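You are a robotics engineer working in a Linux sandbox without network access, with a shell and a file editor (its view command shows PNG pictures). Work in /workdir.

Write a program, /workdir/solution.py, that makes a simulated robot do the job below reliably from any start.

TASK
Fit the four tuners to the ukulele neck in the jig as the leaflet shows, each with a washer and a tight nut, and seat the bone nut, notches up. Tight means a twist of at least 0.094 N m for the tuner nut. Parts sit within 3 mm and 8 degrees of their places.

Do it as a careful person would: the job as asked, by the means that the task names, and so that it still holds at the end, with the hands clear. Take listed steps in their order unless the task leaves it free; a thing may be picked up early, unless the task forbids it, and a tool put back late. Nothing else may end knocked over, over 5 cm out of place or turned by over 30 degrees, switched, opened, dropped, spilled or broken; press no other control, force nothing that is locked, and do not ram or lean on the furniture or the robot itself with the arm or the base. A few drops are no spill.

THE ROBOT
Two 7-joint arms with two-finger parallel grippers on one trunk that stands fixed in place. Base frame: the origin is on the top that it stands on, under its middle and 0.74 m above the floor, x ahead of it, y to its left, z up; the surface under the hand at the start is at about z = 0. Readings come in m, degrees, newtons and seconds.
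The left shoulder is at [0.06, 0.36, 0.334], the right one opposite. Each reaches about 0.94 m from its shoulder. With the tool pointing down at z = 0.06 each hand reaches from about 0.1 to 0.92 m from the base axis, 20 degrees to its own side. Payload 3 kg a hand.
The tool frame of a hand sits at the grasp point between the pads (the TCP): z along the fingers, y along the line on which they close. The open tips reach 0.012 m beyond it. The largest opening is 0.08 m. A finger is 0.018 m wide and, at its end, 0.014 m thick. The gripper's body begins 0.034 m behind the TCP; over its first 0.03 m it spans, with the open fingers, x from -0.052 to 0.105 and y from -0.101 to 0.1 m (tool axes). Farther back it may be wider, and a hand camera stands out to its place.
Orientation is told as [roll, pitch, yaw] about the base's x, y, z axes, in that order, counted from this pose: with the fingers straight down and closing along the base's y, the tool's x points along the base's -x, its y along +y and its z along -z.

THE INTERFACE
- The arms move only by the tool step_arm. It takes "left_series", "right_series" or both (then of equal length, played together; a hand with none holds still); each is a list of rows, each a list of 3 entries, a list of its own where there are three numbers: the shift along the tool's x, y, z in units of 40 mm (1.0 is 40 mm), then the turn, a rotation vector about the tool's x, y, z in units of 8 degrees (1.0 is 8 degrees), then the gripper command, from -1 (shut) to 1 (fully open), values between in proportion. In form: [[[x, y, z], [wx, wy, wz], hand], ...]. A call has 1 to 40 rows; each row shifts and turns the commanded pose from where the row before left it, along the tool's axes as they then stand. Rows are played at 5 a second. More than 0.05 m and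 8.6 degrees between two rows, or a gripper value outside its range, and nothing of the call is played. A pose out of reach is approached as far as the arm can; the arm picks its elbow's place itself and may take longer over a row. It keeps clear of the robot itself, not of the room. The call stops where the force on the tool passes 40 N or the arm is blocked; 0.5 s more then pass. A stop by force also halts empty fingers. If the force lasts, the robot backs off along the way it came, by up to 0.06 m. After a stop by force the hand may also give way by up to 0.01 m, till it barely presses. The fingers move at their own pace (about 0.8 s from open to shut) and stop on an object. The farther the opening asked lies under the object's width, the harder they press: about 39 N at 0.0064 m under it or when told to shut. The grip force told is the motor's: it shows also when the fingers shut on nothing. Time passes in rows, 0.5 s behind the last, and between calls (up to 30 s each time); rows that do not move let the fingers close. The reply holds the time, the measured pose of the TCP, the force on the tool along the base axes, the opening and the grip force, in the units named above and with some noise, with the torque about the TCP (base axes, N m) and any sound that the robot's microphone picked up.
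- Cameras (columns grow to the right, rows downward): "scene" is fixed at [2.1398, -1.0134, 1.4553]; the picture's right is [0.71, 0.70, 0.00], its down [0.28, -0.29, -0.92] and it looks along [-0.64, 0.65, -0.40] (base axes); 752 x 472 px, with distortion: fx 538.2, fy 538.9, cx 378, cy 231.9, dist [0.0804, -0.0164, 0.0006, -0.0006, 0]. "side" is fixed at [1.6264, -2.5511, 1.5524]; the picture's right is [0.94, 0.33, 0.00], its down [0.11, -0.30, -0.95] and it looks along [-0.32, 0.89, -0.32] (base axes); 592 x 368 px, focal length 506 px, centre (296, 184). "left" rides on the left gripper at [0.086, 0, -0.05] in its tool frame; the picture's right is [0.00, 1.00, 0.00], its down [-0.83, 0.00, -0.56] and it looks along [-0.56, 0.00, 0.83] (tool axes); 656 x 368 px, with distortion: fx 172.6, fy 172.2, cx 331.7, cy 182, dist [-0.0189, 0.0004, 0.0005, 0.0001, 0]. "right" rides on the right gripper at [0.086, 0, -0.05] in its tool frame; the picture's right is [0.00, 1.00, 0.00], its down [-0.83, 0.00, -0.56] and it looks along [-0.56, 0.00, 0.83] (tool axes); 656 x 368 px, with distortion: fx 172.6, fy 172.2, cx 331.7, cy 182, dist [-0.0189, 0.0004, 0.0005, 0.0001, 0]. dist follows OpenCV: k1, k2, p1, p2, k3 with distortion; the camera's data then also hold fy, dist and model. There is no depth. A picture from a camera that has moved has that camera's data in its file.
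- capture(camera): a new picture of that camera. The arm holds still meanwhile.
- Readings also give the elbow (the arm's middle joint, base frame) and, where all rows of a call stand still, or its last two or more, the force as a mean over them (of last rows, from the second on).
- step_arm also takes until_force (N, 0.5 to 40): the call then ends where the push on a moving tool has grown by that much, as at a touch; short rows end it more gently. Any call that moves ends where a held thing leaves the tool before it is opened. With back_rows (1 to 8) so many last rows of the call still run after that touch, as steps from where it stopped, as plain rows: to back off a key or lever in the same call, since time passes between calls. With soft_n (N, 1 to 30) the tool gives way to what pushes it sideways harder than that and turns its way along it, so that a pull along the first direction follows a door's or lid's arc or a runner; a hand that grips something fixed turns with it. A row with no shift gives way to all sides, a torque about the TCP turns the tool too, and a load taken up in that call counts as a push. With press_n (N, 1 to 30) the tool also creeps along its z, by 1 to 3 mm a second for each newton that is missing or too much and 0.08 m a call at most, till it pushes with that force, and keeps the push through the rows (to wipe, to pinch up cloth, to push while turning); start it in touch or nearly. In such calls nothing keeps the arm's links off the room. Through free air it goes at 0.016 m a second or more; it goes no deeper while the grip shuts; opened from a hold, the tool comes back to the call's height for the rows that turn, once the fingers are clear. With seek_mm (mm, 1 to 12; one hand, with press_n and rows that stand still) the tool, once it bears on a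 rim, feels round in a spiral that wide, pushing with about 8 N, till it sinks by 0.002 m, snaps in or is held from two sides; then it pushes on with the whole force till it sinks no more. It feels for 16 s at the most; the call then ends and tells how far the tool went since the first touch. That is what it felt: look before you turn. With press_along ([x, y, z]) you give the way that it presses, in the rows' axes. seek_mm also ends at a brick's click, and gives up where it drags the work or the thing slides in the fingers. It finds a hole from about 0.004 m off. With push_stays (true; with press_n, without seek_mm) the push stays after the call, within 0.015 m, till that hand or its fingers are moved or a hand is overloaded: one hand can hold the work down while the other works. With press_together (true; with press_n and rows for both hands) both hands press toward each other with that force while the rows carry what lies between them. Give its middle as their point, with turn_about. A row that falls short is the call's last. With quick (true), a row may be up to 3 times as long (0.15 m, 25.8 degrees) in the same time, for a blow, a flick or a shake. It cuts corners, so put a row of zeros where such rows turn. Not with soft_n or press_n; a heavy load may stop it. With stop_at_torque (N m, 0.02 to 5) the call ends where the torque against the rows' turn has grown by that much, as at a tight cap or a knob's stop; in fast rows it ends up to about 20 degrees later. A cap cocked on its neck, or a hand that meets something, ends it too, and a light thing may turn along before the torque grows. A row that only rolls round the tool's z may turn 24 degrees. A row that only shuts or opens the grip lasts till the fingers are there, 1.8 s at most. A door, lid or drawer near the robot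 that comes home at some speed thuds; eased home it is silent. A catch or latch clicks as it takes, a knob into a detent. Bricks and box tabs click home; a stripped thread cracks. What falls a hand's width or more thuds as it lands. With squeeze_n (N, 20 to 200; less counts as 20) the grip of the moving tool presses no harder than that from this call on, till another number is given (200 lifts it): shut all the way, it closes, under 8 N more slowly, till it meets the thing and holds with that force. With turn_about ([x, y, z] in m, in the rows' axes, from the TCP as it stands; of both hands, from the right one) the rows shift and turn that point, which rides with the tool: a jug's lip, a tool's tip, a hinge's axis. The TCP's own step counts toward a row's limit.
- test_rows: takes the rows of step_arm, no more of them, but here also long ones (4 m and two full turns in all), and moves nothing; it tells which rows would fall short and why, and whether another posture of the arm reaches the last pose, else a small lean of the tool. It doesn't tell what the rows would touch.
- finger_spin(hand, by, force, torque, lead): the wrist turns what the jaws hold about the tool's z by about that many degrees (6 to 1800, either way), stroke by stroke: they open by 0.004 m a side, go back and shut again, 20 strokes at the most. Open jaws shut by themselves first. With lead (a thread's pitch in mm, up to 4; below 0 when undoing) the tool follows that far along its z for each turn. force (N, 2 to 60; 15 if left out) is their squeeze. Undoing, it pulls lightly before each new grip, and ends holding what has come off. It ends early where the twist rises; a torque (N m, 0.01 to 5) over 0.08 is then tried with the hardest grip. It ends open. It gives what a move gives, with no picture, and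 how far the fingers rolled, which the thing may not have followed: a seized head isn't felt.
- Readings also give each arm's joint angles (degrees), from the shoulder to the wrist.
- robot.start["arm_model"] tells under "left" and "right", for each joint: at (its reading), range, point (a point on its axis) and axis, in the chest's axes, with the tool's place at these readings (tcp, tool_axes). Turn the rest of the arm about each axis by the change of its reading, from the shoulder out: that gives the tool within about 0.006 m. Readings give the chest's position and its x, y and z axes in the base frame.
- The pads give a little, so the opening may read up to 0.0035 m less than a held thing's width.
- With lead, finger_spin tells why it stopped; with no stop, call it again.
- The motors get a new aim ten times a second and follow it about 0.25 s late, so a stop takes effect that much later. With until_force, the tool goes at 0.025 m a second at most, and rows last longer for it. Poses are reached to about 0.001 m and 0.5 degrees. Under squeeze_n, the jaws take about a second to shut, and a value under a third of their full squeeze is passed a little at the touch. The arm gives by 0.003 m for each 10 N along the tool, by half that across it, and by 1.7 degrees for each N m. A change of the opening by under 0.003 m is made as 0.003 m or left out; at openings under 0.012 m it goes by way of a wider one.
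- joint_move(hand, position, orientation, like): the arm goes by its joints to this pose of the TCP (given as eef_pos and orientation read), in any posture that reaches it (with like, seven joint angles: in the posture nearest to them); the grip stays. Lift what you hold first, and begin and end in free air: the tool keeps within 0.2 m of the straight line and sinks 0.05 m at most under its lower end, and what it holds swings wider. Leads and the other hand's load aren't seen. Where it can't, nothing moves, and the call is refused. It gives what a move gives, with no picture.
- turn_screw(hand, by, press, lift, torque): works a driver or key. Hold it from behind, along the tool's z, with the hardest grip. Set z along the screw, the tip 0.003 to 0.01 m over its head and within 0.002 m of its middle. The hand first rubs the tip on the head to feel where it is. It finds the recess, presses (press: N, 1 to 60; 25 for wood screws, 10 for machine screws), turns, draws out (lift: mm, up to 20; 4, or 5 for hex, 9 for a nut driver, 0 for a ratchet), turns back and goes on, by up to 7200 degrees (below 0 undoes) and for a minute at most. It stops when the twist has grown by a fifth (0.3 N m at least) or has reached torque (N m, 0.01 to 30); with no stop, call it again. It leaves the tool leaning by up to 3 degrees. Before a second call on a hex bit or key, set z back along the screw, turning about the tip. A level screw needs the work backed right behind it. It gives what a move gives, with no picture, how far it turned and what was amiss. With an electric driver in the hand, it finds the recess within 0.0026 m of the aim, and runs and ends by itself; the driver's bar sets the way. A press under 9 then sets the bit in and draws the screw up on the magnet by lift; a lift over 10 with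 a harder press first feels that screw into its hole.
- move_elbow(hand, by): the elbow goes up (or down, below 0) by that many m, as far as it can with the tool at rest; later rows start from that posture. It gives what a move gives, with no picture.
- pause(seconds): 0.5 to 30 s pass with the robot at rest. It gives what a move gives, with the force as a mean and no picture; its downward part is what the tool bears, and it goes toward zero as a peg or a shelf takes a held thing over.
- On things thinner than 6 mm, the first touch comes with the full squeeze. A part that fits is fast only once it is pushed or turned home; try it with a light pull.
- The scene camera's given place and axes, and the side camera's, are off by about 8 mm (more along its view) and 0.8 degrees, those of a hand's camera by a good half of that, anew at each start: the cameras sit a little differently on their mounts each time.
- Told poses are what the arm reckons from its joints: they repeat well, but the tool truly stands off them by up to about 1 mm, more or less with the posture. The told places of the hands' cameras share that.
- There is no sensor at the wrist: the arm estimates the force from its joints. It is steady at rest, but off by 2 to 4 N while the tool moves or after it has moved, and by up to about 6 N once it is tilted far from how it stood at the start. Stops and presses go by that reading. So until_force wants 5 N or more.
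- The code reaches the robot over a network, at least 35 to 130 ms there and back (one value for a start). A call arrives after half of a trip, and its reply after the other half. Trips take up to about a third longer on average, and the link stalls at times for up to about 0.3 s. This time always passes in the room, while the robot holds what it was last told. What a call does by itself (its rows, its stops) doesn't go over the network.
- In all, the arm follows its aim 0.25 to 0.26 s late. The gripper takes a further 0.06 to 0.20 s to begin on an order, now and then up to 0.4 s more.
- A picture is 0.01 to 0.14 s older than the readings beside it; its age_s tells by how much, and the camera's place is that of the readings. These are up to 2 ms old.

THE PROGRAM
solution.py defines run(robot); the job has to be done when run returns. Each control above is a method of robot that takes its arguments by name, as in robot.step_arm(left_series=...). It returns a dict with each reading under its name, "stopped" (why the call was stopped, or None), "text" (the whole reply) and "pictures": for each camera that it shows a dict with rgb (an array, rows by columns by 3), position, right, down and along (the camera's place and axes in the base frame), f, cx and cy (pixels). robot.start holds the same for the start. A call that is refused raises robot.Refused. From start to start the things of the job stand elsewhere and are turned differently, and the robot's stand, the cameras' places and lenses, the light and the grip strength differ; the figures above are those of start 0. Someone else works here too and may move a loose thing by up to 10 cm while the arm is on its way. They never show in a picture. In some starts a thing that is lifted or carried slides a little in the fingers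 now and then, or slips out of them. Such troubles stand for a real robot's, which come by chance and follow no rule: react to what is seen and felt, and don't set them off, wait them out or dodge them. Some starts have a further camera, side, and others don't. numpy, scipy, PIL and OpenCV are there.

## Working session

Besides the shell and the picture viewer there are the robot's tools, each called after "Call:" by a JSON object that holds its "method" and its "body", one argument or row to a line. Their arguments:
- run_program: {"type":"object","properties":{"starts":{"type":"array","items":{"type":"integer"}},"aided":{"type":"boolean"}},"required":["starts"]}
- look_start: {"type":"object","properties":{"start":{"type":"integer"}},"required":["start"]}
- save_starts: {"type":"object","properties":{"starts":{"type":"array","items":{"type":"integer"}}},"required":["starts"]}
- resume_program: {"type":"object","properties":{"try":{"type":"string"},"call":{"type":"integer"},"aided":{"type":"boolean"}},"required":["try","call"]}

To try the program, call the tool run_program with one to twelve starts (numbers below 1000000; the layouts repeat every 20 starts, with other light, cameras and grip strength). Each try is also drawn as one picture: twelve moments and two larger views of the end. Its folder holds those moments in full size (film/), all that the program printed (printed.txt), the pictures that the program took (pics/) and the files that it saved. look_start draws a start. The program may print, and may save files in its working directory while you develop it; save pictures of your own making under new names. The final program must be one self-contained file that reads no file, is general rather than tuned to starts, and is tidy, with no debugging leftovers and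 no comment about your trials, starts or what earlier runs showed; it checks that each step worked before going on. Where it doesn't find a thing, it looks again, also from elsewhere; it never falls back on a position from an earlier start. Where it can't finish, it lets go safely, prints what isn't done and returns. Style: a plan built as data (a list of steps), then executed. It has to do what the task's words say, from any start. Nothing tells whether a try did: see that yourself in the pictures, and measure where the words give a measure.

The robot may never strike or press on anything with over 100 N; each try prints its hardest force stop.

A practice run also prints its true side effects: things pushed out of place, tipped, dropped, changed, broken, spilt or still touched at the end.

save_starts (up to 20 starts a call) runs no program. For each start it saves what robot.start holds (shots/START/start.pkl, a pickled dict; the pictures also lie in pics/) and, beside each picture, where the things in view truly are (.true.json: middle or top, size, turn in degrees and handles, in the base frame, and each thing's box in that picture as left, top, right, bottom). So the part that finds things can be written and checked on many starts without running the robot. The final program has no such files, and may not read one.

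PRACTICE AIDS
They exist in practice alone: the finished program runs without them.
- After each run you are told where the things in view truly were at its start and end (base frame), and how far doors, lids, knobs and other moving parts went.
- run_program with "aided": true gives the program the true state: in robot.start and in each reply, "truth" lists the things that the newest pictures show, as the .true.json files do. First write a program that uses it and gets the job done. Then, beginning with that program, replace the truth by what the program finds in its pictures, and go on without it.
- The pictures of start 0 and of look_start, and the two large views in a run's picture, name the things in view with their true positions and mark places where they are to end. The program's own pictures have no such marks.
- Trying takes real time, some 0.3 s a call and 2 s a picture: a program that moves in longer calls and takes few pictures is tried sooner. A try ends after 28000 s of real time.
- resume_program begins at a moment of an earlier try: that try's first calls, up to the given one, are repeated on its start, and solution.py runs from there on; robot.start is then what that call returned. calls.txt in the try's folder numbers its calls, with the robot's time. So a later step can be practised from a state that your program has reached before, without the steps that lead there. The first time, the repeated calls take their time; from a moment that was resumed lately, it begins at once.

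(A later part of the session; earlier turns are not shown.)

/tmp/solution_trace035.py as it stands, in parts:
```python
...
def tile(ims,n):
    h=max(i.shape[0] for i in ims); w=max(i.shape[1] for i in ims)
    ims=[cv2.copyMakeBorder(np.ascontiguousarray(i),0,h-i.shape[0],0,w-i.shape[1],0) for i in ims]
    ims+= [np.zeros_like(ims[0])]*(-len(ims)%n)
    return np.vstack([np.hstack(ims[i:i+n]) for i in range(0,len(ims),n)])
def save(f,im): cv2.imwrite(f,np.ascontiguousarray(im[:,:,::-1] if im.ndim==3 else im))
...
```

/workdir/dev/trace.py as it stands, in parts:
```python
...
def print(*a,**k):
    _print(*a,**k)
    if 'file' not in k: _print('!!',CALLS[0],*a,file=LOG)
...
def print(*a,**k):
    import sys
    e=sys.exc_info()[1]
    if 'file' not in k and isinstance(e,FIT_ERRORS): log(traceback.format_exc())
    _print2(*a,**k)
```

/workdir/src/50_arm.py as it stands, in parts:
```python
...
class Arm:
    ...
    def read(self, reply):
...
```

Call:
{"method": "run_program", "body": {
  "starts": [323,324,325,326,327,328,329,330,331,334,336,337],
  "aided": false
}}

```text
start 323: the program ran to its end; ended at 1689 s after 846 calls; force stops 0; side effects: none; picture: runs/051_start323/film.png
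truly, at the start (base frame, m): ukulele tuner middle [0.584, -0.31, 0.032], turned -36.0 degrees; ukulele tuner middle [0.327, -0.39, 0.027], turned 42.0 degrees; ukulele tuner middle [0.509, -0.365, 0.032], turned 82.0 degrees; ukulele tuner middle [0.453, -0.375, 0.032], turned 174.0 degrees; ukulele neck middle [0.59, -0.038, 0.038], turned 90.0 degrees; brass tuner washer middle [0.425, 0.218, 0.019], turned 90.0 degrees; brass tuner washer middle [0.425, 0.264, 0.019], turned 90.0 degrees; brass tuner washer middle [0.379, 0.218, 0.019], turned 90.0 degrees; brass tuner washer middle [0.379, 0.264, 0.019], turned 90.0 degrees; white bone nut middle [0.486, 0.326, 0.005], turned 90.0 degrees; tuner nut middle [0.317, 0.266, 0.003], turned 155.0 degrees; tuner nut middle [0.615, 0.221, 0.013], turned 11.0 degrees; tuner nut middle [0.339, 0.326, 0.008], turned -177.0 degrees; tuner nut middle [0.619, 0.258, 0.013], turned 58.0 degrees; ukulele board middle [0.495, -0.04, 0.024], turned 90.0 degrees; maple neck jig middle [0.425, -0.04, 0.033], turned 90.0 degrees
truly, at the end (base frame, m): ukulele tuner middle [0.459, -0.165, 0.069], turned 88.0 degrees; ukulele tuner middle [0.459, -0.211, 0.069], turned 88.0 degrees; ukulele tuner middle [0.394, -0.21, 0.069], turned 88.0 degrees; ukulele tuner middle [0.394, -0.164, 0.069], turned 87.0 degrees; ukulele neck middle [0.427, -0.037, 0.05], turned 90.0 degrees; brass tuner washer middle [0.445, -0.166, 0.073], turned 59.0 degrees; brass tuner washer middle [0.407, -0.212, 0.073], turned 65.0 degrees; brass tuner washer middle [0.407, -0.166, 0.073], turned 74.0 degrees; brass tuner washer middle [0.445, -0.212, 0.073], turned 78.0 degrees; white bone nut middle [0.427, -0.127, 0.078], turned -90.0 degrees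; tuner nut middle [0.445, -0.166, 0.077], turned 35.0 degrees; tuner nut middle [0.445, -0.212, 0.077], turned -27.0 degrees; tuner nut middle [0.407, -0.166, 0.077], turned 94.0 degrees; tuner nut middle [0.407, -0.213, 0.077], turned 31.0 degrees
truly, parts that move: brown carton left bottom flap turns from 90 (shut) to 0 (open) degrees: -1.1 at the start, -1.1 to -1.1 on the way, -1.1 at the end; brown carton right bottom flap turns from 90 (shut) to 0 (open) degrees: 1 at the start, 1 to 1 on the way, 1 at the end
The tuners, washers, nuts and the bone nut are fitted.

start 324: the program ran to its end; ended at 1562 s after 766 calls; force stops 0; side effects: none; picture: runs/051_start324/film.png
truly, at the start (base frame, m): ukulele tuner middle [0.29, -0.362, 0.032], turned 158.0 degrees; ukulele tuner middle [0.441, -0.446, 0.022], turned 108.0 degrees; ukulele tuner middle [0.382, -0.333, 0.032], turned 141.0 degrees; ukulele tuner middle [0.379, -0.423, 0.025], turned 153.0 degrees; ukulele neck middle [0.514, -0.081, 0.038], turned 83.0 degrees; brass tuner washer middle [0.375, 0.218, 0.019], turned 90.0 degrees; brass tuner washer middle [0.375, 0.264, 0.019], turned 90.0 degrees; white bone nut middle [0.455, 0.324, 0.013], turned -150.0 degrees; tuner nut middle [0.341, 0.234, 0.013], turned 116.0 degrees; tuner nut middle [0.492, 0.236, 0.013], turned -26.0 degrees; ukulele board middle [0.445, -0.04, 0.024], turned 90.0 degrees; maple neck jig middle [0.375, -0.04, 0.033], turned 90.0 degrees
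truly, at the end (base frame, m): ukulele tuner middle [0.404, -0.166, 0.069], turned 87.0 degrees; ukulele tuner middle [0.404, -0.212, 0.069], turned 87.0 degrees; ukulele tuner middle [0.34, -0.164, 0.069], turned 87.0 degrees; ukulele tuner middle [0.339, -0.21, 0.069], turned 87.0 degrees; ukulele neck middle [0.374, -0.038, 0.05], turned 89.0 degrees; brass tuner washer middle [0.353, -0.167, 0.073], turned 54.0 degrees; brass tuner washer middle [0.39, -0.213, 0.073], turned 60.0 degrees; brass tuner washer middle [0.39, -0.167, 0.073], turned 22.0 degrees; brass tuner washer middle [0.353, -0.213, 0.073], turned 53.0 degrees; white bone nut middle [0.372, -0.128, 0.078], turned 89.0 degrees; tuner nut middle [0.39, -0.213, 0.077], turned -152.0 degrees; tuner nut middle [0.352, -0.213, 0.077], turned 60.0 degrees; tuner nut middle [0.391, -0.167, 0.077], turned 31.0 degrees; tuner nut middle [0.353, -0.167, 0.077], turned -119.0 degrees
truly, parts that move: brown carton left bottom flap turns from 90 (shut) to 0 (open) degrees: -1.1 at the start, -1.1 to -1.1 on the way, -1.1 at the end; brown carton right bottom flap turns from 90 (shut) to 0 (open) degrees: 1 at the start, 1 to 1 on the way, 1 at the end
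The tuners, washers, nuts and the bone nut are fitted.

start 325: the program ran to its end; ended at 1560 s after 740 calls; force stops 1, the hardest at 62 N; side effects: none; picture: runs/051_start325/film.png
truly, at the start (base frame, m): ukulele tuner middle [0.528, -0.471, 0.026], turned -40.0 degrees; ukulele tuner middle [0.325, -0.391, 0.028], turned 128.0 degrees; ukulele tuner middle [0.396, -0.479, 0.022], turned 64.0 degrees; ukulele tuner middle [0.578, -0.387, 0.032], turned -71.0 degrees; ukulele neck middle [0.633, -0.074, 0.023], turned 96.0 degrees; brass tuner washer middle [0.425, 0.168, 0.019], turned 90.0 degrees; brass tuner washer middle [0.425, 0.214, 0.019], turned 90.0 degrees; white bone nut middle [0.411, 0.305, 0.005], turned -135.0 degrees; tuner nut middle [0.483, 0.162, 0.013], turned 154.0 degrees; tuner nut middle [0.45, 0.255, 0.013], turned -135.0 degrees; tuner nut middle [0.529, 0.262, 0.013], turned -48.0 degrees; ukulele board middle [0.495, -0.09, 0.024], turned 90.0 degrees; maple neck jig middle [0.425, -0.09, 0.033], turned 90.0 degrees
truly, at the end (base frame, m): ukulele tuner middle [0.46, -0.216, 0.069], turned 88.0 degrees; ukulele tuner middle [0.46, -0.262, 0.069], turned 88.0 degrees; ukulele tuner middle [0.396, -0.261, 0.069], turned 88.0 degrees; ukulele tuner middle [0.396, -0.215, 0.069], turned 88.0 degrees; ukulele neck middle [0.428, -0.088, 0.05], turned 90.0 degrees; brass tuner washer middle [0.409, -0.217, 0.073], turned 75.0 degrees; brass tuner washer middle [0.447, -0.263, 0.073], turned 69.0 degrees; brass tuner washer middle [0.447, -0.217, 0.073], turned 95.0 degrees; brass tuner washer middle [0.409, -0.263, 0.073], turned 29.0 degrees; white bone nut middle [0.428, -0.179, 0.078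], turned 90.0 degrees; tuner nut middle [0.447, -0.263, 0.077], turned 28.0 degrees; tuner nut middle [0.409, -0.263, 0.077], turned 125.0 degrees; tuner nut middle [0.409, -0.217, 0.077], turned -89.0 degrees; tuner nut middle [0.447, -0.217, 0.077], turned 30.0 degrees
truly, parts that move: brown carton left bottom flap turns from 90 (shut) to 0 (open) degrees: -1.1 at the start, -1.1 to -1.1 on the way, -1.1 at the end; brown carton right bottom flap turns from 90 (shut) to 0 (open) degrees: 1 at the start, 1 to 1 on the way, 1 at the end
seat the bone nut: the jaws did not close on the part
The tuners, washers, nuts and the bone nut are fitted.

start 326: the program ran to its end; ended at 1493 s after 752 calls; force stops 0; side effects: none; picture: runs/051_start326/film.png
truly, at the start (base frame, m): ukulele tuner middle [0.558, -0.226, 0.032], turned 129.0 degrees; ukulele tuner middle [0.47, -0.203, 0.032], turned -107.0 degrees; ukulele tuner middle [0.477, -0.344, 0.022], turned -162.0 degrees; ukulele tuner middle [0.329, -0.286, 0.032], turned 58.0 degrees; ukulele neck middle [0.54, 0.062, 0.038], turned 90.0 degrees; brass tuner washer middle [0.375, 0.318, 0.019], turned 90.0 degrees; brass tuner washer middle [0.375, 0.364, 0.019], turned 90.0 degrees; white bone nut middle [0.492, 0.386, 0.015], turned 23.0 degrees; tuner nut middle [0.554, 0.318, 0.013], turned 57.0 degrees; tuner nut middle [0.602, 0.45, 0.003], turned -179.0 degrees; tuner nut middle [0.369, 0.455, 0.003], turned -3.0 degrees; ukulele board middle [0.445, 0.06, 0.024], turned 90.0 degrees; maple neck jig middle [0.375, 0.06, 0.033], turned 90.0 degrees
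truly, at the end (base frame, m): ukulele tuner middle [0.409, -0.112, 0.069], turned 88.0 degrees; ukulele tuner middle [0.409, -0.066, 0.069], turned 88.0 degrees; ukulele tuner middle [0.345, -0.111, 0.069], turned 88.0 degrees; ukulele tuner middle [0.344, -0.065, 0.069], turned 89.0 degrees; ukulele neck middle [0.377, 0.062, 0.05], turned 90.0 degrees; brass tuner washer middle [0.357, -0.067, 0.073], turned 61.0 degrees; brass tuner washer middle [0.358, -0.113, 0.073], turned 21.0 degrees; brass tuner washer middle [0.396, -0.067, 0.073], turned 92.0 degrees; brass tuner washer middle [0.396, -0.113, 0.073], turned 35.0 degrees; white bone nut middle [0.377, -0.029, 0.078], turned -90.0 degrees; tuner nut middle [0.396, -0.067, 0.077], turned -28.0 degrees; tuner nut middle [0.358, -0.067, 0.077], turned 154.0 degrees; tuner nut middle [0.358, -0.113, 0.077], turned -27.0 degrees; tuner nut middle [0.396, -0.113, 0.077], turned -87.0 degrees
truly, parts that move: brown carton left bottom flap turns from 90 (shut) to 0 (open) degrees: -1.1 at the start, -1.1 to -1.1 on the way, -1.1 at the end; brown carton right bottom flap turns from 90 (shut) to 0 (open) degrees: 1 at the start, 1 to 1 on the way, 1 at the end
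The tuners, washers, nuts and the bone nut are fitted.

start 327: the program ran to its end; ended at 1708 s after 910 calls; force stops 0; side effects: none; picture: runs/051_start327/film.png
truly, at the start (base frame, m): ukulele tuner middle [0.567, -0.347, 0.032], turned 8.0 degrees; ukulele tuner middle [0.332, -0.34, 0.032], turned -81.0 degrees; ukulele tuner middle [0.428, -0.367, 0.026], turned 140.0 degrees; ukulele tuner middle [0.352, -0.239, 0.032], turned 42.0 degrees; ukulele neck middle [0.608, 0.048, 0.023], turned 108.0 degrees; brass tuner washer middle [0.425, 0.268, 0.019], turned 90.0 degrees; brass tuner washer middle [0.425, 0.314, 0.019], turned 90.0 degrees; brass tuner washer middle [0.379, 0.268, 0.019], turned 90.0 degrees; brass tuner washer middle [0.379, 0.314, 0.019], turned 90.0 degrees; white bone nut middle [0.365, 0.354, 0.015], turned -31.0 degrees; tuner nut middle [0.406, 0.354, 0.013], turned -65.0 degrees; tuner nut middle [0.323, 0.376, 0.003], turned -51.0 degrees; tuner nut middle [0.325, 0.279, 0.003], turned 138.0 degrees; tuner nut middle [0.505, 0.342, 0.013], turned -178.0 degrees; ukulele board middle [0.495, 0.01, 0.024], turned 90.0 degrees; maple neck jig middle [0.425, 0.01, 0.033], turned 90.0 degrees
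truly, at the end (base frame, m): ukulele tuner middle [0.458, -0.115, 0.069], turned 88.0 degrees; ukulele tuner middle [0.458, -0.161, 0.069], turned 88.0 degrees; ukulele tuner middle [0.393, -0.114, 0.069], turned 88.0 degrees; ukulele tuner middle [0.393, -0.16, 0.069], turned 88.0 degrees; ukulele neck middle [0.427, 0.013, 0.05], turned 90.0 degrees; brass tuner washer middle [0.407, -0.116, 0.073], turned 82.0 degrees; brass tuner washer middle [0.407, -0.162, 0.073], turned 30.0 degrees; brass tuner washer middle [0.445, -0.117, 0.073], turned 99.0 degrees; brass tuner washer middle [0.444, -0.162, 0.073], turned 41.0 degrees; white bone nut middle [0.427, -0.078, 0.078], turned -90.0 degrees; tuner nut middle [0.445, -0.163, 0.077], turned -148.0 degrees; tuner nut middle [0.407, -0.117, 0.077], turned -28.0 degrees; tuner nut middle [0.444, -0.116, 0.077], turned 30.0 degrees; tuner nut middle [0.406, -0.163, 0.077], turned 91.0 degrees
truly, parts that move: brown carton left bottom flap turns from 90 (shut) to 0 (open) degrees: -1.1 at the start, -1.1 to -1.1 on the way, -1.1 at the end; brown carton right bottom flap turns from 90 (shut) to 0 (open) degrees: 1 at the start, 1 to 1 on the way, 1 at the end
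put in tuner 3: the part does not go into its place
screw on and tighten nut 3: the left arm was stopped on its way
The tuners, washers, nuts and the bone nut are fitted.

start 328: the program ran to its end; ended at 1728 s after 893 calls; force stops 0; side effects: none; picture: runs/051_start328/film.png
truly, at the start (base frame, m): ukulele tuner middle [0.243, -0.321, 0.012], turned -129.0 degrees; ukulele tuner middle [0.404, -0.294, 0.032], turned 75.0 degrees; ukulele tuner middle [0.51, -0.319, 0.032], turned -32.0 degrees; ukulele tuner middle [0.402, -0.426, 0.022], turned -51.0 degrees; ukulele neck middle [0.54, -0.038, 0.038], turned 90.0 degrees; brass tuner washer middle [0.375, 0.218, 0.019], turned 90.0 degrees; brass tuner washer middle [0.375, 0.264, 0.019], turned 90.0 degrees; brass tuner washer middle [0.329, 0.218, 0.019], turned 90.0 degrees; brass tuner washer middle [0.329, 0.264, 0.019], turned 90.0 degrees; tuner nut middle [0.447, 0.249, 0.013], turned -174.0 degrees; tuner nut middle [0.517, 0.272, 0.013], turned 179.0 degrees; tuner nut middle [0.583, 0.319, 0.013], turned 40.0 degrees; maple neck jig middle [0.375, -0.04, 0.033], turned 90.0 degrees; ukulele board middle [0.445, -0.04, 0.024], turned 90.0 degrees
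truly, at the end (base frame, m): ukulele tuner middle [0.409, -0.211, 0.069], turned 89.0 degrees; ukulele tuner middle [0.408, -0.166, 0.069], turned 88.0 degrees; ukulele tuner middle [0.344, -0.165, 0.069], turned 89.0 degrees; ukulele tuner middle [0.344, -0.211, 0.069], turned 88.0 degrees; ukulele neck middle [0.377, -0.037, 0.05], turned 90.0 degrees; brass tuner washer middle [0.357, -0.166, 0.073], turned 100.0 degrees; brass tuner washer middle [0.395, -0.213, 0.073], turned 16.0 degrees; brass tuner washer middle [0.395, -0.167, 0.073], turned 89.0 degrees; brass tuner washer middle [0.358, -0.213, 0.073], turned 65.0 degrees; white bone nut middle [0.377, -0.128, 0.078], turned 90.0 degrees; tuner nut middle [0.357, -0.167, 0.077], turned 122.0 degrees; tuner nut middle [0.357, -0.213, 0.077], turned 61.0 degrees; tuner nut middle [0.395, -0.167, 0.077], turned -28.0 degrees; tuner nut middle [0.395, -0.213, 0.077], turned -27.0 degrees
truly, parts that move: brown carton left bottom flap turns from 90 (shut) to 0 (open) degrees: -1.1 at the start, -1.1 to -1.1 on the way, -1.1 at the end; brown carton right bottom flap turns from 90 (shut) to 0 (open) degrees: 1 at the start, 1 to 1 on the way, 1 at the end
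put on washer 4: no free way for the left arm
The tuners, washers, nuts and the bone nut are fitted.

start 329: the program ran to its end; ended at 1895 s after 1011 calls; force stops 0; side effects: none; picture: runs/051_start329/film.png
truly, at the start (base frame, m): ukulele tuner middle [0.603, -0.347, 0.032], turned 127.0 degrees; ukulele tuner middle [0.497, -0.443, 0.012], turned -59.0 degrees; ukulele tuner middle [0.375, -0.45, 0.022], turned -86.0 degrees; ukulele tuner middle [0.5, -0.28, 0.032], turned 79.0 degrees; ukulele neck middle [0.59, -0.038, 0.038], turned 90.0 degrees; brass tuner washer middle [0.425, 0.218, 0.019], turned 90.0 degrees; brass tuner washer middle [0.425, 0.264, 0.019], turned 90.0 degrees; white bone nut middle [0.608, 0.204, 0.015], turned 167.0 degrees; tuner nut middle [0.413, 0.271, 0.013], turned 148.0 degrees; tuner nut middle [0.464, 0.302, 0.013], turned 50.0 degrees; tuner nut middle [0.631, 0.312, 0.013], turned -111.0 degrees; tuner nut middle [0.382, 0.353, 0.003], turned 38.0 degrees; ukulele board middle [0.495, -0.04, 0.024], turned 90.0 degrees; maple neck jig middle [0.425, -0.04, 0.033], turned 90.0 degrees
truly, at the end (base frame, m): ukulele tuner middle [0.457, -0.166, 0.069], turned 87.0 degrees; ukulele tuner middle [0.456, -0.211, 0.069], turned 89.0 degrees; ukulele tuner middle [0.392, -0.21, 0.069], turned 87.0 degrees; ukulele tuner middle [0.392, -0.164, 0.069], turned 87.0 degrees; ukulele neck middle [0.426, -0.037, 0.05], turned 89.0 degrees; brass tuner washer middle [0.405, -0.212, 0.073], turned 62.0 degrees; brass tuner washer middle [0.443, -0.213, 0.073], turned 42.0 degrees; brass tuner washer middle [0.443, -0.167, 0.073], turned 92.0 degrees; brass tuner washer middle [0.406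, -0.166, 0.073], turned 19.0 degrees; white bone nut middle [0.425, -0.128, 0.078], turned 89.0 degrees; tuner nut middle [0.405, -0.167, 0.077], turned 90.0 degrees; tuner nut middle [0.405, -0.213, 0.077], turned -27.0 degrees; tuner nut middle [0.443, -0.212, 0.077], turned 154.0 degrees; tuner nut middle [0.443, -0.167, 0.077], turned -28.0 degrees
truly, parts that move: brown carton left bottom flap turns from 90 (shut) to 0 (open) degrees: -1.1 at the start, -1.1 to -1.1 on the way, -1.1 at the end; brown carton right bottom flap turns from 90 (shut) to 0 (open) degrees: 1 at the start, 1 to 1 on the way, 1 at the end
put in tuner 2: no free way for the right arm
put in tuner 4: the part has moved
put in tuner 4: the right arm was stopped on its way
lower the neck over the posts: the neck does not go down over the posts
The tuners, washers, nuts and the bone nut are fitted.

start 330: the program ran to its end; ended at 1608 s after 807 calls; force stops 0; side effects: none; picture: runs/051_start330/film.png
truly, at the start (base frame, m): ukulele tuner middle [0.277, -0.334, 0.027], turned 43.0 degrees; ukulele tuner middle [0.491, -0.286, 0.032], turned -22.0 degrees; ukulele tuner middle [0.502, -0.374, 0.032], turned -102.0 degrees; ukulele tuner middle [0.367, -0.347, 0.032], turned 9.0 degrees; ukulele neck middle [0.54, -0.038, 0.038], turned 90.0 degrees; brass tuner washer middle [0.375, 0.218, 0.019], turned 90.0 degrees; brass tuner washer middle [0.375, 0.264, 0.019], turned 90.0 degrees; white bone nut middle [0.507, 0.354, 0.005], turned -49.0 degrees; tuner nut middle [0.375, 0.237, 0.013], turned 125.0 degrees; tuner nut middle [0.444, 0.335, 0.003], turned -96.0 degrees; tuner nut middle [0.513, 0.235, 0.013], turned 174.0 degrees; ukulele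 board middle [0.445, -0.04, 0.024], turned 90.0 degrees; maple neck jig middle [0.375, -0.04, 0.033], turned 90.0 degrees
truly, at the end (base frame, m): ukulele tuner middle [0.408, -0.212, 0.069], turned 88.0 degrees; ukulele tuner middle [0.407, -0.165, 0.069], turned 90.0 degrees; ukulele tuner middle [0.343, -0.164, 0.069], turned 88.0 degrees; ukulele tuner middle [0.343, -0.21, 0.069], turned 88.0 degrees; ukulele neck middle [0.376, -0.037, 0.05], turned 90.0 degrees; brass tuner washer middle [0.356, -0.166, 0.073], turned 50.0 degrees; brass tuner washer middle [0.394, -0.213, 0.073], turned 75.0 degrees; brass tuner washer middle [0.394, -0.166, 0.073], turned -9.0 degrees; brass tuner washer middle [0.356, -0.212, 0.073], turned 33.0 degrees; white bone nut middle [0.376, -0.127, 0.078], turned 90.0 degrees; tuner nut middle [0.356, -0.213, 0.077], turned 63.0 degrees; tuner nut middle [0.394, -0.166, 0.077], turned -147.0 degrees; tuner nut middle [0.394, -0.213, 0.077], turned 91.0 degrees; tuner nut middle [0.356, -0.167, 0.077], turned -57.0 degrees
truly, parts that move: brown carton left bottom flap turns from 90 (shut) to 0 (open) degrees: -1.1 at the start, -1.1 to -1.1 on the way, -1.1 at the end; brown carton right bottom flap turns from 90 (shut) to 0 (open) degrees: 1 at the start, 1 to 1 on the way, 1 at the end
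seat the bone nut: the bone nut is not seen in its place
The tuners, washers, nuts and the bone nut are fitted.

start 331: the program ran to its end; ended at 1709 s after 968 calls; force stops 0; side effects: none; picture: runs/051_start331/film.png
truly, at the start (base frame, m): ukulele tuner middle [0.414, -0.236, 0.032], turned 2.0 degrees; ukulele tuner middle [0.348, -0.395, 0.022], turned -51.0 degrees; ukulele tuner middle [0.46, -0.372, 0.025], turned -39.0 degrees; ukulele tuner middle [0.458, -0.299, 0.032], turned -109.0 degrees; ukulele neck middle [0.54, 0.012, 0.038], turned 90.0 degrees; brass tuner washer middle [0.375, 0.268, 0.019], turned 90.0 degrees; brass tuner washer middle [0.375, 0.314, 0.019], turned 90.0 degrees; brass tuner washer middle [0.329, 0.268, 0.019], turned 90.0 degrees; brass tuner washer middle [0.329, 0.314, 0.019], turned 90.0 degrees; white bone nut middle [0.414, 0.341, 0.015], turned 180.0 degrees; tuner nut middle [0.362, 0.379, 0.003], turned 146.0 degrees; tuner nut middle [0.579, 0.297, 0.013], turned 81.0 degrees; tuner nut middle [0.489, 0.376, 0.007], turned 164.0 degrees; tuner nut middle [0.587, 0.341, 0.013], turned 126.0 degrees; ukulele board middle [0.445, 0.01, 0.024], turned 90.0 degrees; maple neck jig middle [0.375, 0.01, 0.033], turned 90.0 degrees
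truly, at the end (base frame, m): ukulele tuner middle [0.407, -0.116, 0.069], turned 87.0 degrees; ukulele tuner middle [0.407, -0.162, 0.069], turned 88.0 degrees; ukulele tuner middle [0.342, -0.161, 0.069], turned 89.0 degrees; ukulele tuner middle [0.342, -0.114, 0.069], turned 87.0 degrees; ukulele neck middle [0.376, 0.012, 0.05], turned 90.0 degrees; brass tuner washer middle [0.356, -0.163, 0.073], turned 80.0 degrees; brass tuner washer middle [0.393, -0.163, 0.073], turned 50.0 degrees; brass tuner washer middle [0.394, -0.117, 0.073], turned 92.0 degrees; brass tuner washer middle [0.356, -0.117, 0.073], turned 65.0 degrees; white bone nut middle [0.376, -0.078, 0.078], turned 90.0 degrees; tuner nut middle [0.394, -0.117, 0.077], turned 27.0 degrees; tuner nut middle [0.393, -0.163, 0.077], turned 30.0 degrees; tuner nut middle [0.356, -0.117, 0.077], turned 149.0 degrees; tuner nut middle [0.355, -0.163, 0.077], turned 4.0 degrees
truly, parts that move: brown carton left bottom flap turns from 90 (shut) to 0 (open) degrees: -1.1 at the start, -1.1 to -1.1 on the way, -1.1 at the end; brown carton right bottom flap turns from 90 (shut) to 0 (open) degrees: 1 at the start, 1 to 1 on the way, 1 at the end
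put on washer 1: the washer is not seen in its place
put on washer 2: the jaws did not get down round the part
put on washer 4: the jaws did not get down round the part
put on washer 4: the part did not come up with the jaws
put on washer 4: no free way for the left arm
The tuners, washers, nuts and the bone nut are fitted.

start 334: the program ran to its end; ended at 1661 s after 818 calls; force stops 0; side effects: none; picture: runs/051_start334/film.png
truly, at the start (base frame, m): ukulele tuner middle [0.489, -0.39, 0.007], turned 88.0 degrees; ukulele tuner middle [0.454, -0.235, 0.032], turned -74.0 degrees; ukulele tuner middle [0.564, -0.315, 0.032], turned -116.0 degrees; ukulele tuner middle [0.38, -0.328, 0.032], turned 118.0 degrees; ukulele neck middle [0.59, 0.012, 0.038], turned 90.0 degrees; brass tuner washer middle [0.425, 0.268, 0.019], turned 90.0 degrees; brass tuner washer middle [0.425, 0.314, 0.019], turned 90.0 degrees; brass tuner washer middle [0.379, 0.268, 0.019], turned 90.0 degrees; brass tuner washer middle [0.379, 0.314, 0.019], turned 90.0 degrees; white bone nut middle [0.583, 0.336, 0.015], turned -87.0 degrees; tuner nut middle [0.315, 0.355, 0.003], turned -116.0 degrees; tuner nut middle [0.345, 0.288, 0.013], turned 88.0 degrees; tuner nut middle [0.496, 0.379, 0.003], turned -171.0 degrees; tuner nut middle [0.595, 0.368, 0.013], turned 123.0 degrees; maple neck jig middle [0.425, 0.01, 0.033], turned 90.0 degrees; ukulele board middle [0.495, 0.01, 0.024], turned 90.0 degrees
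truly, at the end (base frame, m): ukulele tuner middle [0.458, -0.162, 0.069], turned 88.0 degrees; ukulele tuner middle [0.458, -0.116, 0.069], turned 87.0 degrees; ukulele tuner middle [0.393, -0.115, 0.069], turned 88.0 degrees; ukulele tuner middle [0.393, -0.161, 0.069], turned 88.0 degrees; ukulele neck middle [0.427, 0.013, 0.05], turned 90.0 degrees; brass tuner washer middle [0.445, -0.117, 0.073], turned 80.0 degrees; brass tuner washer middle [0.444, -0.163, 0.073], turned 45.0 degrees; brass tuner washer middle [0.407, -0.117, 0.073], turned 87.0 degrees; brass tuner washer middle [0.407, -0.162, 0.073], turned 25.0 degrees; white bone nut middle [0.426, -0.078, 0.078], turned 90.0 degrees; tuner nut middle [0.444, -0.163, 0.077], turned 153.0 degrees; tuner nut middle [0.406, -0.117, 0.077], turned -28.0 degrees; tuner nut middle [0.444, -0.117, 0.077], turned 152.0 degrees; tuner nut middle [0.406, -0.163, 0.077], turned 94.0 degrees
truly, parts that move: brown carton left bottom flap turns from 90 (shut) to 0 (open) degrees: -1.1 at the start, -1.1 to -1.1 on the way, -1.1 at the end; brown carton right bottom flap turns from 90 (shut) to 0 (open) degrees: 1 at the start, 1 to 1 on the way, 1 at the end
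The tuners, washers, nuts and the bone nut are fitted.

start 336: the program ran to its end; ended at 1608 s after 852 calls; force stops 0; side effects: none; picture: runs/051_start336/film.png
truly, at the start (base frame, m): ukulele tuner middle [0.468, -0.252, 0.032], turned -12.0 degrees; ukulele tuner middle [0.347, -0.377, 0.022], turned 148.0 degrees; ukulele tuner middle [0.4, -0.237, 0.032], turned 119.0 degrees; ukulele tuner middle [0.478, -0.396, 0.012], turned -110.0 degrees; ukulele neck middle [0.572, -0.092, 0.04], turned -91.0 degrees; brass tuner washer middle [0.425, 0.268, 0.019], turned 90.0 degrees; brass tuner washer middle [0.425, 0.314, 0.019], turned 90.0 degrees; brass tuner washer middle [0.379, 0.268, 0.019], turned 90.0 degrees; brass tuner washer middle [0.379, 0.314, 0.019], turned 90.0 degrees; white bone nut middle [0.623, 0.323, 0.015], turned 2.0 degrees; tuner nut middle [0.64, 0.258, 0.013], turned -5.0 degrees; tuner nut middle [0.394, 0.301, 0.013], turned -13.0 degrees; tuner nut middle [0.518, 0.335, 0.013], turned 131.0 degrees; tuner nut middle [0.45, 0.295, 0.013], turned 161.0 degrees; maple neck jig middle [0.425, 0.01, 0.033], turned 90.0 degrees; ukulele board middle [0.495, 0.01, 0.024], turned 90.0 degrees
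truly, at the end (base frame, m): ukulele tuner middle [0.458, -0.116, 0.069], turned 87.0 degrees; ukulele tuner middle [0.458, -0.161, 0.069], turned 88.0 degrees; ukulele tuner middle [0.394, -0.114, 0.069], turned 88.0 degrees; ukulele tuner middle [0.393, -0.161, 0.069], turned 89.0 degrees; ukulele neck middle [0.427, 0.013, 0.05], turned 90.0 degrees; brass tuner washer middle [0.407, -0.117, 0.073], turned 83.0 degrees; brass tuner washer middle [0.407, -0.162, 0.073], turned 11.0 degrees; brass tuner washer middle [0.445, -0.116, 0.073], turned 87.0 degrees; brass tuner washer middle [0.445, -0.163, 0.073], turned 41.0 degrees; white bone nut middle [0.428, -0.077, 0.078], turned -90.0 degrees; tuner nut middle [0.445, -0.117, 0.077], turned -88.0 degrees; tuner nut middle [0.445, -0.163, 0.077], turned -92.0 degrees; tuner nut middle [0.407, -0.117, 0.077], turned 32.0 degrees; tuner nut middle [0.407, -0.163, 0.077], turned 153.0 degrees
truly, parts that move: brown carton left bottom flap turns from 90 (shut) to 0 (open) degrees: -1.1 at the start, -1.1 to -1.1 on the way, -1.1 at the end; brown carton right bottom flap turns from 90 (shut) to 0 (open) degrees: 1 at the start, 1 to 1 on the way, 1 at the end
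The tuners, washers, nuts and the bone nut are fitted.

start 337: the program ran to its end; ended at 1721 s after 911 calls; force stops 0; side effects: none; picture: runs/051_start337/film.png
truly, at the start (base frame, m): ukulele tuner middle [0.445, -0.205, 0.032], turned 154.0 degrees; ukulele tuner middle [0.36, -0.286, 0.012], turned -65.0 degrees; ukulele tuner middle [0.575, -0.142, 0.032], turned -169.0 degrees; ukulele tuner middle [0.338, -0.195, 0.032], turned 165.0 degrees; ukulele neck middle [0.605, 0.178, 0.038], turned 92.0 degrees; brass tuner washer middle [0.425, 0.368, 0.019], turned 90.0 degrees; brass tuner washer middle [0.425, 0.414, 0.019], turned 90.0 degrees; brass tuner washer middle [0.379, 0.368, 0.019], turned 90.0 degrees; brass tuner washer middle [0.379, 0.414, 0.019], turned 90.0 degrees; white bone nut middle [0.659, 0.472, 0.003], turned 10.0 degrees; tuner nut middle [0.318, 0.437, 0.003], turned -25.0 degrees; tuner nut middle [0.52, 0.484, 0.003], turned -33.0 degrees; tuner nut middle [0.425, 0.426, 0.013], turned -161.0 degrees; tuner nut middle [0.49, 0.376, 0.013], turned -115.0 degrees; ukulele board middle [0.495, 0.11, 0.024], turned 90.0 degrees; maple neck jig middle [0.425, 0.11, 0.033], turned 90.0 degrees
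truly, at the end (base frame, m): ukulele tuner middle [0.459, -0.016, 0.069], turned 88.0 degrees; ukulele tuner middle [0.459, -0.061, 0.069], turned 89.0 degrees; ukulele tuner middle [0.394, -0.015, 0.069], turned 88.0 degrees; ukulele tuner middle [0.395, -0.061, 0.069], turned 88.0 degrees; ukulele neck middle [0.427, 0.113, 0.05], turned 90.0 degrees; white bone nut middle [0.427, 0.022, 0.078], turned -90.0 degrees; tuner nut middle [0.446, -0.017, 0.077], turned -150.0 degrees; tuner nut middle [0.408, -0.017, 0.077], turned -89.0 degrees; tuner nut middle [0.446, -0.063, 0.077], turned 154.0 degrees; tuner nut middle [0.408, -0.063, 0.077], turned -150.0 degrees
truly, parts that move: brown carton right bottom flap turns from 90 (shut) to 0 (open) degrees: 1 at the start, 1 to 1 on the way, 1 at the end; brown carton left bottom flap turns from 90 (shut) to 0 (open) degrees: -1.1 at the start, -1.1 to -1.1 on the way, -1.1 at the end
seat the bone nut: the bone nut could not be set up for fitting
The tuners, washers, nuts and the bone nut are fitted.
```

```bash
cd /workdir && cmp solution.py backup/solution_051.py && echo same && rm -f v/a.png && python3 dev/endclean.py 051; ls -la v/a.png; cat dev/endclean.py; cat dev/endclean2.py
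```

```text
same
-rw-r--r-- 1 agent agent 2706131 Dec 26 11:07 v/a.png
"""Crops of the last close pictures of clean runs: the head and the bone nut."""
exec(open('/workdir/dev/lib.py').read())
import sys
ims=[]
for r in sorted(glob.glob(f'/workdir/runs/{sys.argv[1]}_start*')):
    if 'are fitted' not in open(r+'/printed.txt').read(): continue
    P=sorted((f for f in glob.glob(r+'/pics/*.png') if not f.split('/')[-1].startswith('000')),key=lambda f:int(f.split('/')[-1].split('_')[0]))
    im=cv2.imread(P[-2])[20:230,328-110:328+110]
    im=cv2.resize(im,None,fx=2.2,fy=2.2,interpolation=cv2.INTER_CUBIC); cv2.putText(im,r.split('start')[1],(5,22),0,0.8,(255,255,255),2); ims.append(im[:,:,::-1])
save('/workdir/v/a.png',tile(ims,4))
"""The last three close pictures of one clean run."""
exec(open('/workdir/dev/lib.py').read())
import sys
r=sys.argv[1]
P=sorted((f for f in glob.glob(r+'/pics/*.png') if not f.split('/')[-1].startswith('000')),key=lambda f:int(f.split('/')[-1].split('_')[0]))
W=np.array([427,-40,75.])
ims=[crop(pic(f[:-4]),[],W,70,4,55) for f in P[-3:]]
ims.append(cv2.resize(cv2.imread(sorted(glob.glob(r+'/film/*'))[-1])[:,:,::-1],(560,440)))
save('/workdir/v/a.png',tile(ims,2))
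```

View /workdir/v/a.png

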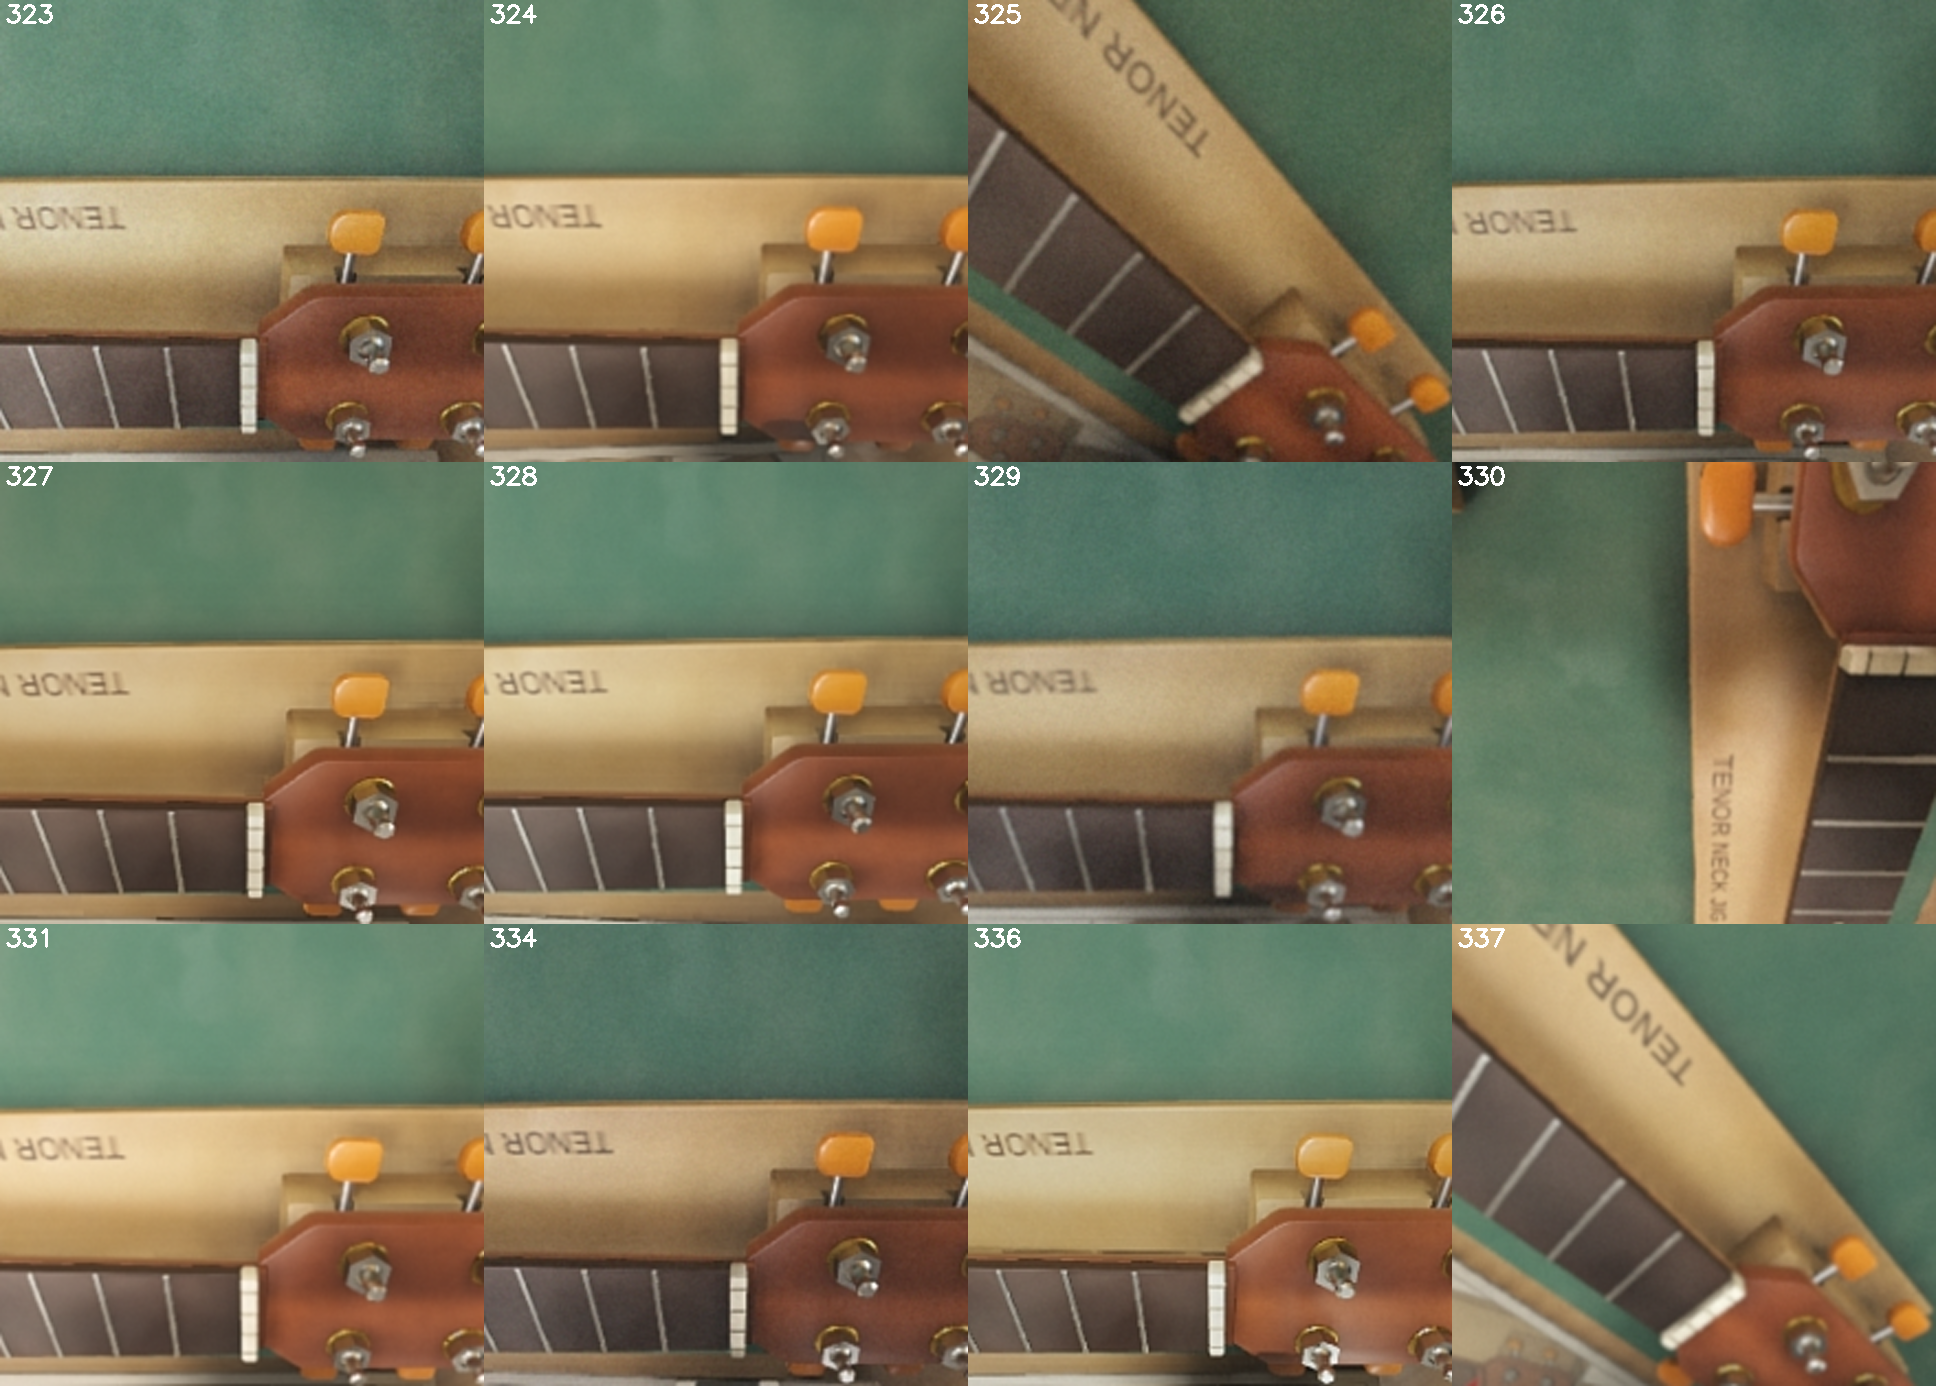

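```bash
cd /workdir && cat > dev/endclean3.py <<'EOF'
exec(open('/workdir/dev/lib.py').read())
ims=[]
for r in ('runs/051_start325','runs/051_start337'):
    P=sorted((f for f in glob.glob('/workdir/'+r+'/pics/*.png') if not f.split('/')[-1].startswith('000')),key=lambda f:int(f.split('/')[-1].split('_')[0]))
    print(P[-4:])
    for f in P[-3:]:
        im=cv2.imread(f)[110:290,328-70:328+170]
        im=cv2.resize(im,None,fx=2.7,fy=2.7,interpolation=cv2.INTER_CUBIC)
        cv2.putText(im,r[-3:]+' '+f.split('/')[-1],(5,22),0,0.7,(255,255,255),2); ims.append(im[:,:,::-1])
save('/workdir/v/b.png',tile(ims,3))
EOF
rm -f v/a.png v/b.png; python3 dev/endclean3.py; python3 dev/endclean2.py runs/051_start337; for s in 323 324 325 326 327 328 329 330 331 334 336 337; do echo "== $s"; cat runs/051_start$s/printed.txt | cut -c1-200 | head -20; done
```

```text
['/workdir/runs/051_start325/pics/774_left.png', '/workdir/runs/051_start325/pics/788_left.png', '/workdir/runs/051_start325/pics/791_left.png', '/workdir/runs/051_start325/pics/794_left.png']
['/workdir/runs/051_start337/pics/947_right.png', '/workdir/runs/051_start337/pics/960_right.png', '/workdir/runs/051_start337/pics/963_right.png', '/workdir/runs/051_start337/pics/966_right.png']
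== 323
The tuners, washers, nuts and the bone nut are fitted.
== 324
The tuners, washers, nuts and the bone nut are fitted.
== 325
seat the bone nut: the jaws did not close on the part
The tuners, washers, nuts and the bone nut are fitted.
== 326
The tuners, washers, nuts and the bone nut are fitted.
== 327
put in tuner 3: the part does not go into its place
screw on and tighten nut 3: the left arm was stopped on its way
The tuners, washers, nuts and the bone nut are fitted.
== 328
put on washer 4: no free way for the left arm
The tuners, washers, nuts and the bone nut are fitted.
== 329
put in tuner 2: no free way for the right arm
put in tuner 4: the part has moved
put in tuner 4: the right arm was stopped on its way
lower the neck over the posts: the neck does not go down over the posts
The tuners, washers, nuts and the bone nut are fitted.
== 330
seat the bone nut: the bone nut is not seen in its place
The tuners, washers, nuts and the bone nut are fitted.
== 331
put on washer 1: the washer is not seen in its place
put on washer 2: the jaws did not get down round the part
put on washer 4: the jaws did not get down round the part
put on washer 4: the part did not come up with the jaws
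put on washer 4: no free way for the left arm
The tuners, washers, nuts and the bone nut are fitted.
== 334
The tuners, washers, nuts and the bone nut are fitted.
== 336
The tuners, washers, nuts and the bone nut are fitted.
== 337
seat the bone nut: the bone nut could not be set up for fitting
The tuners, washers, nuts and the bone nut are fitted.
```

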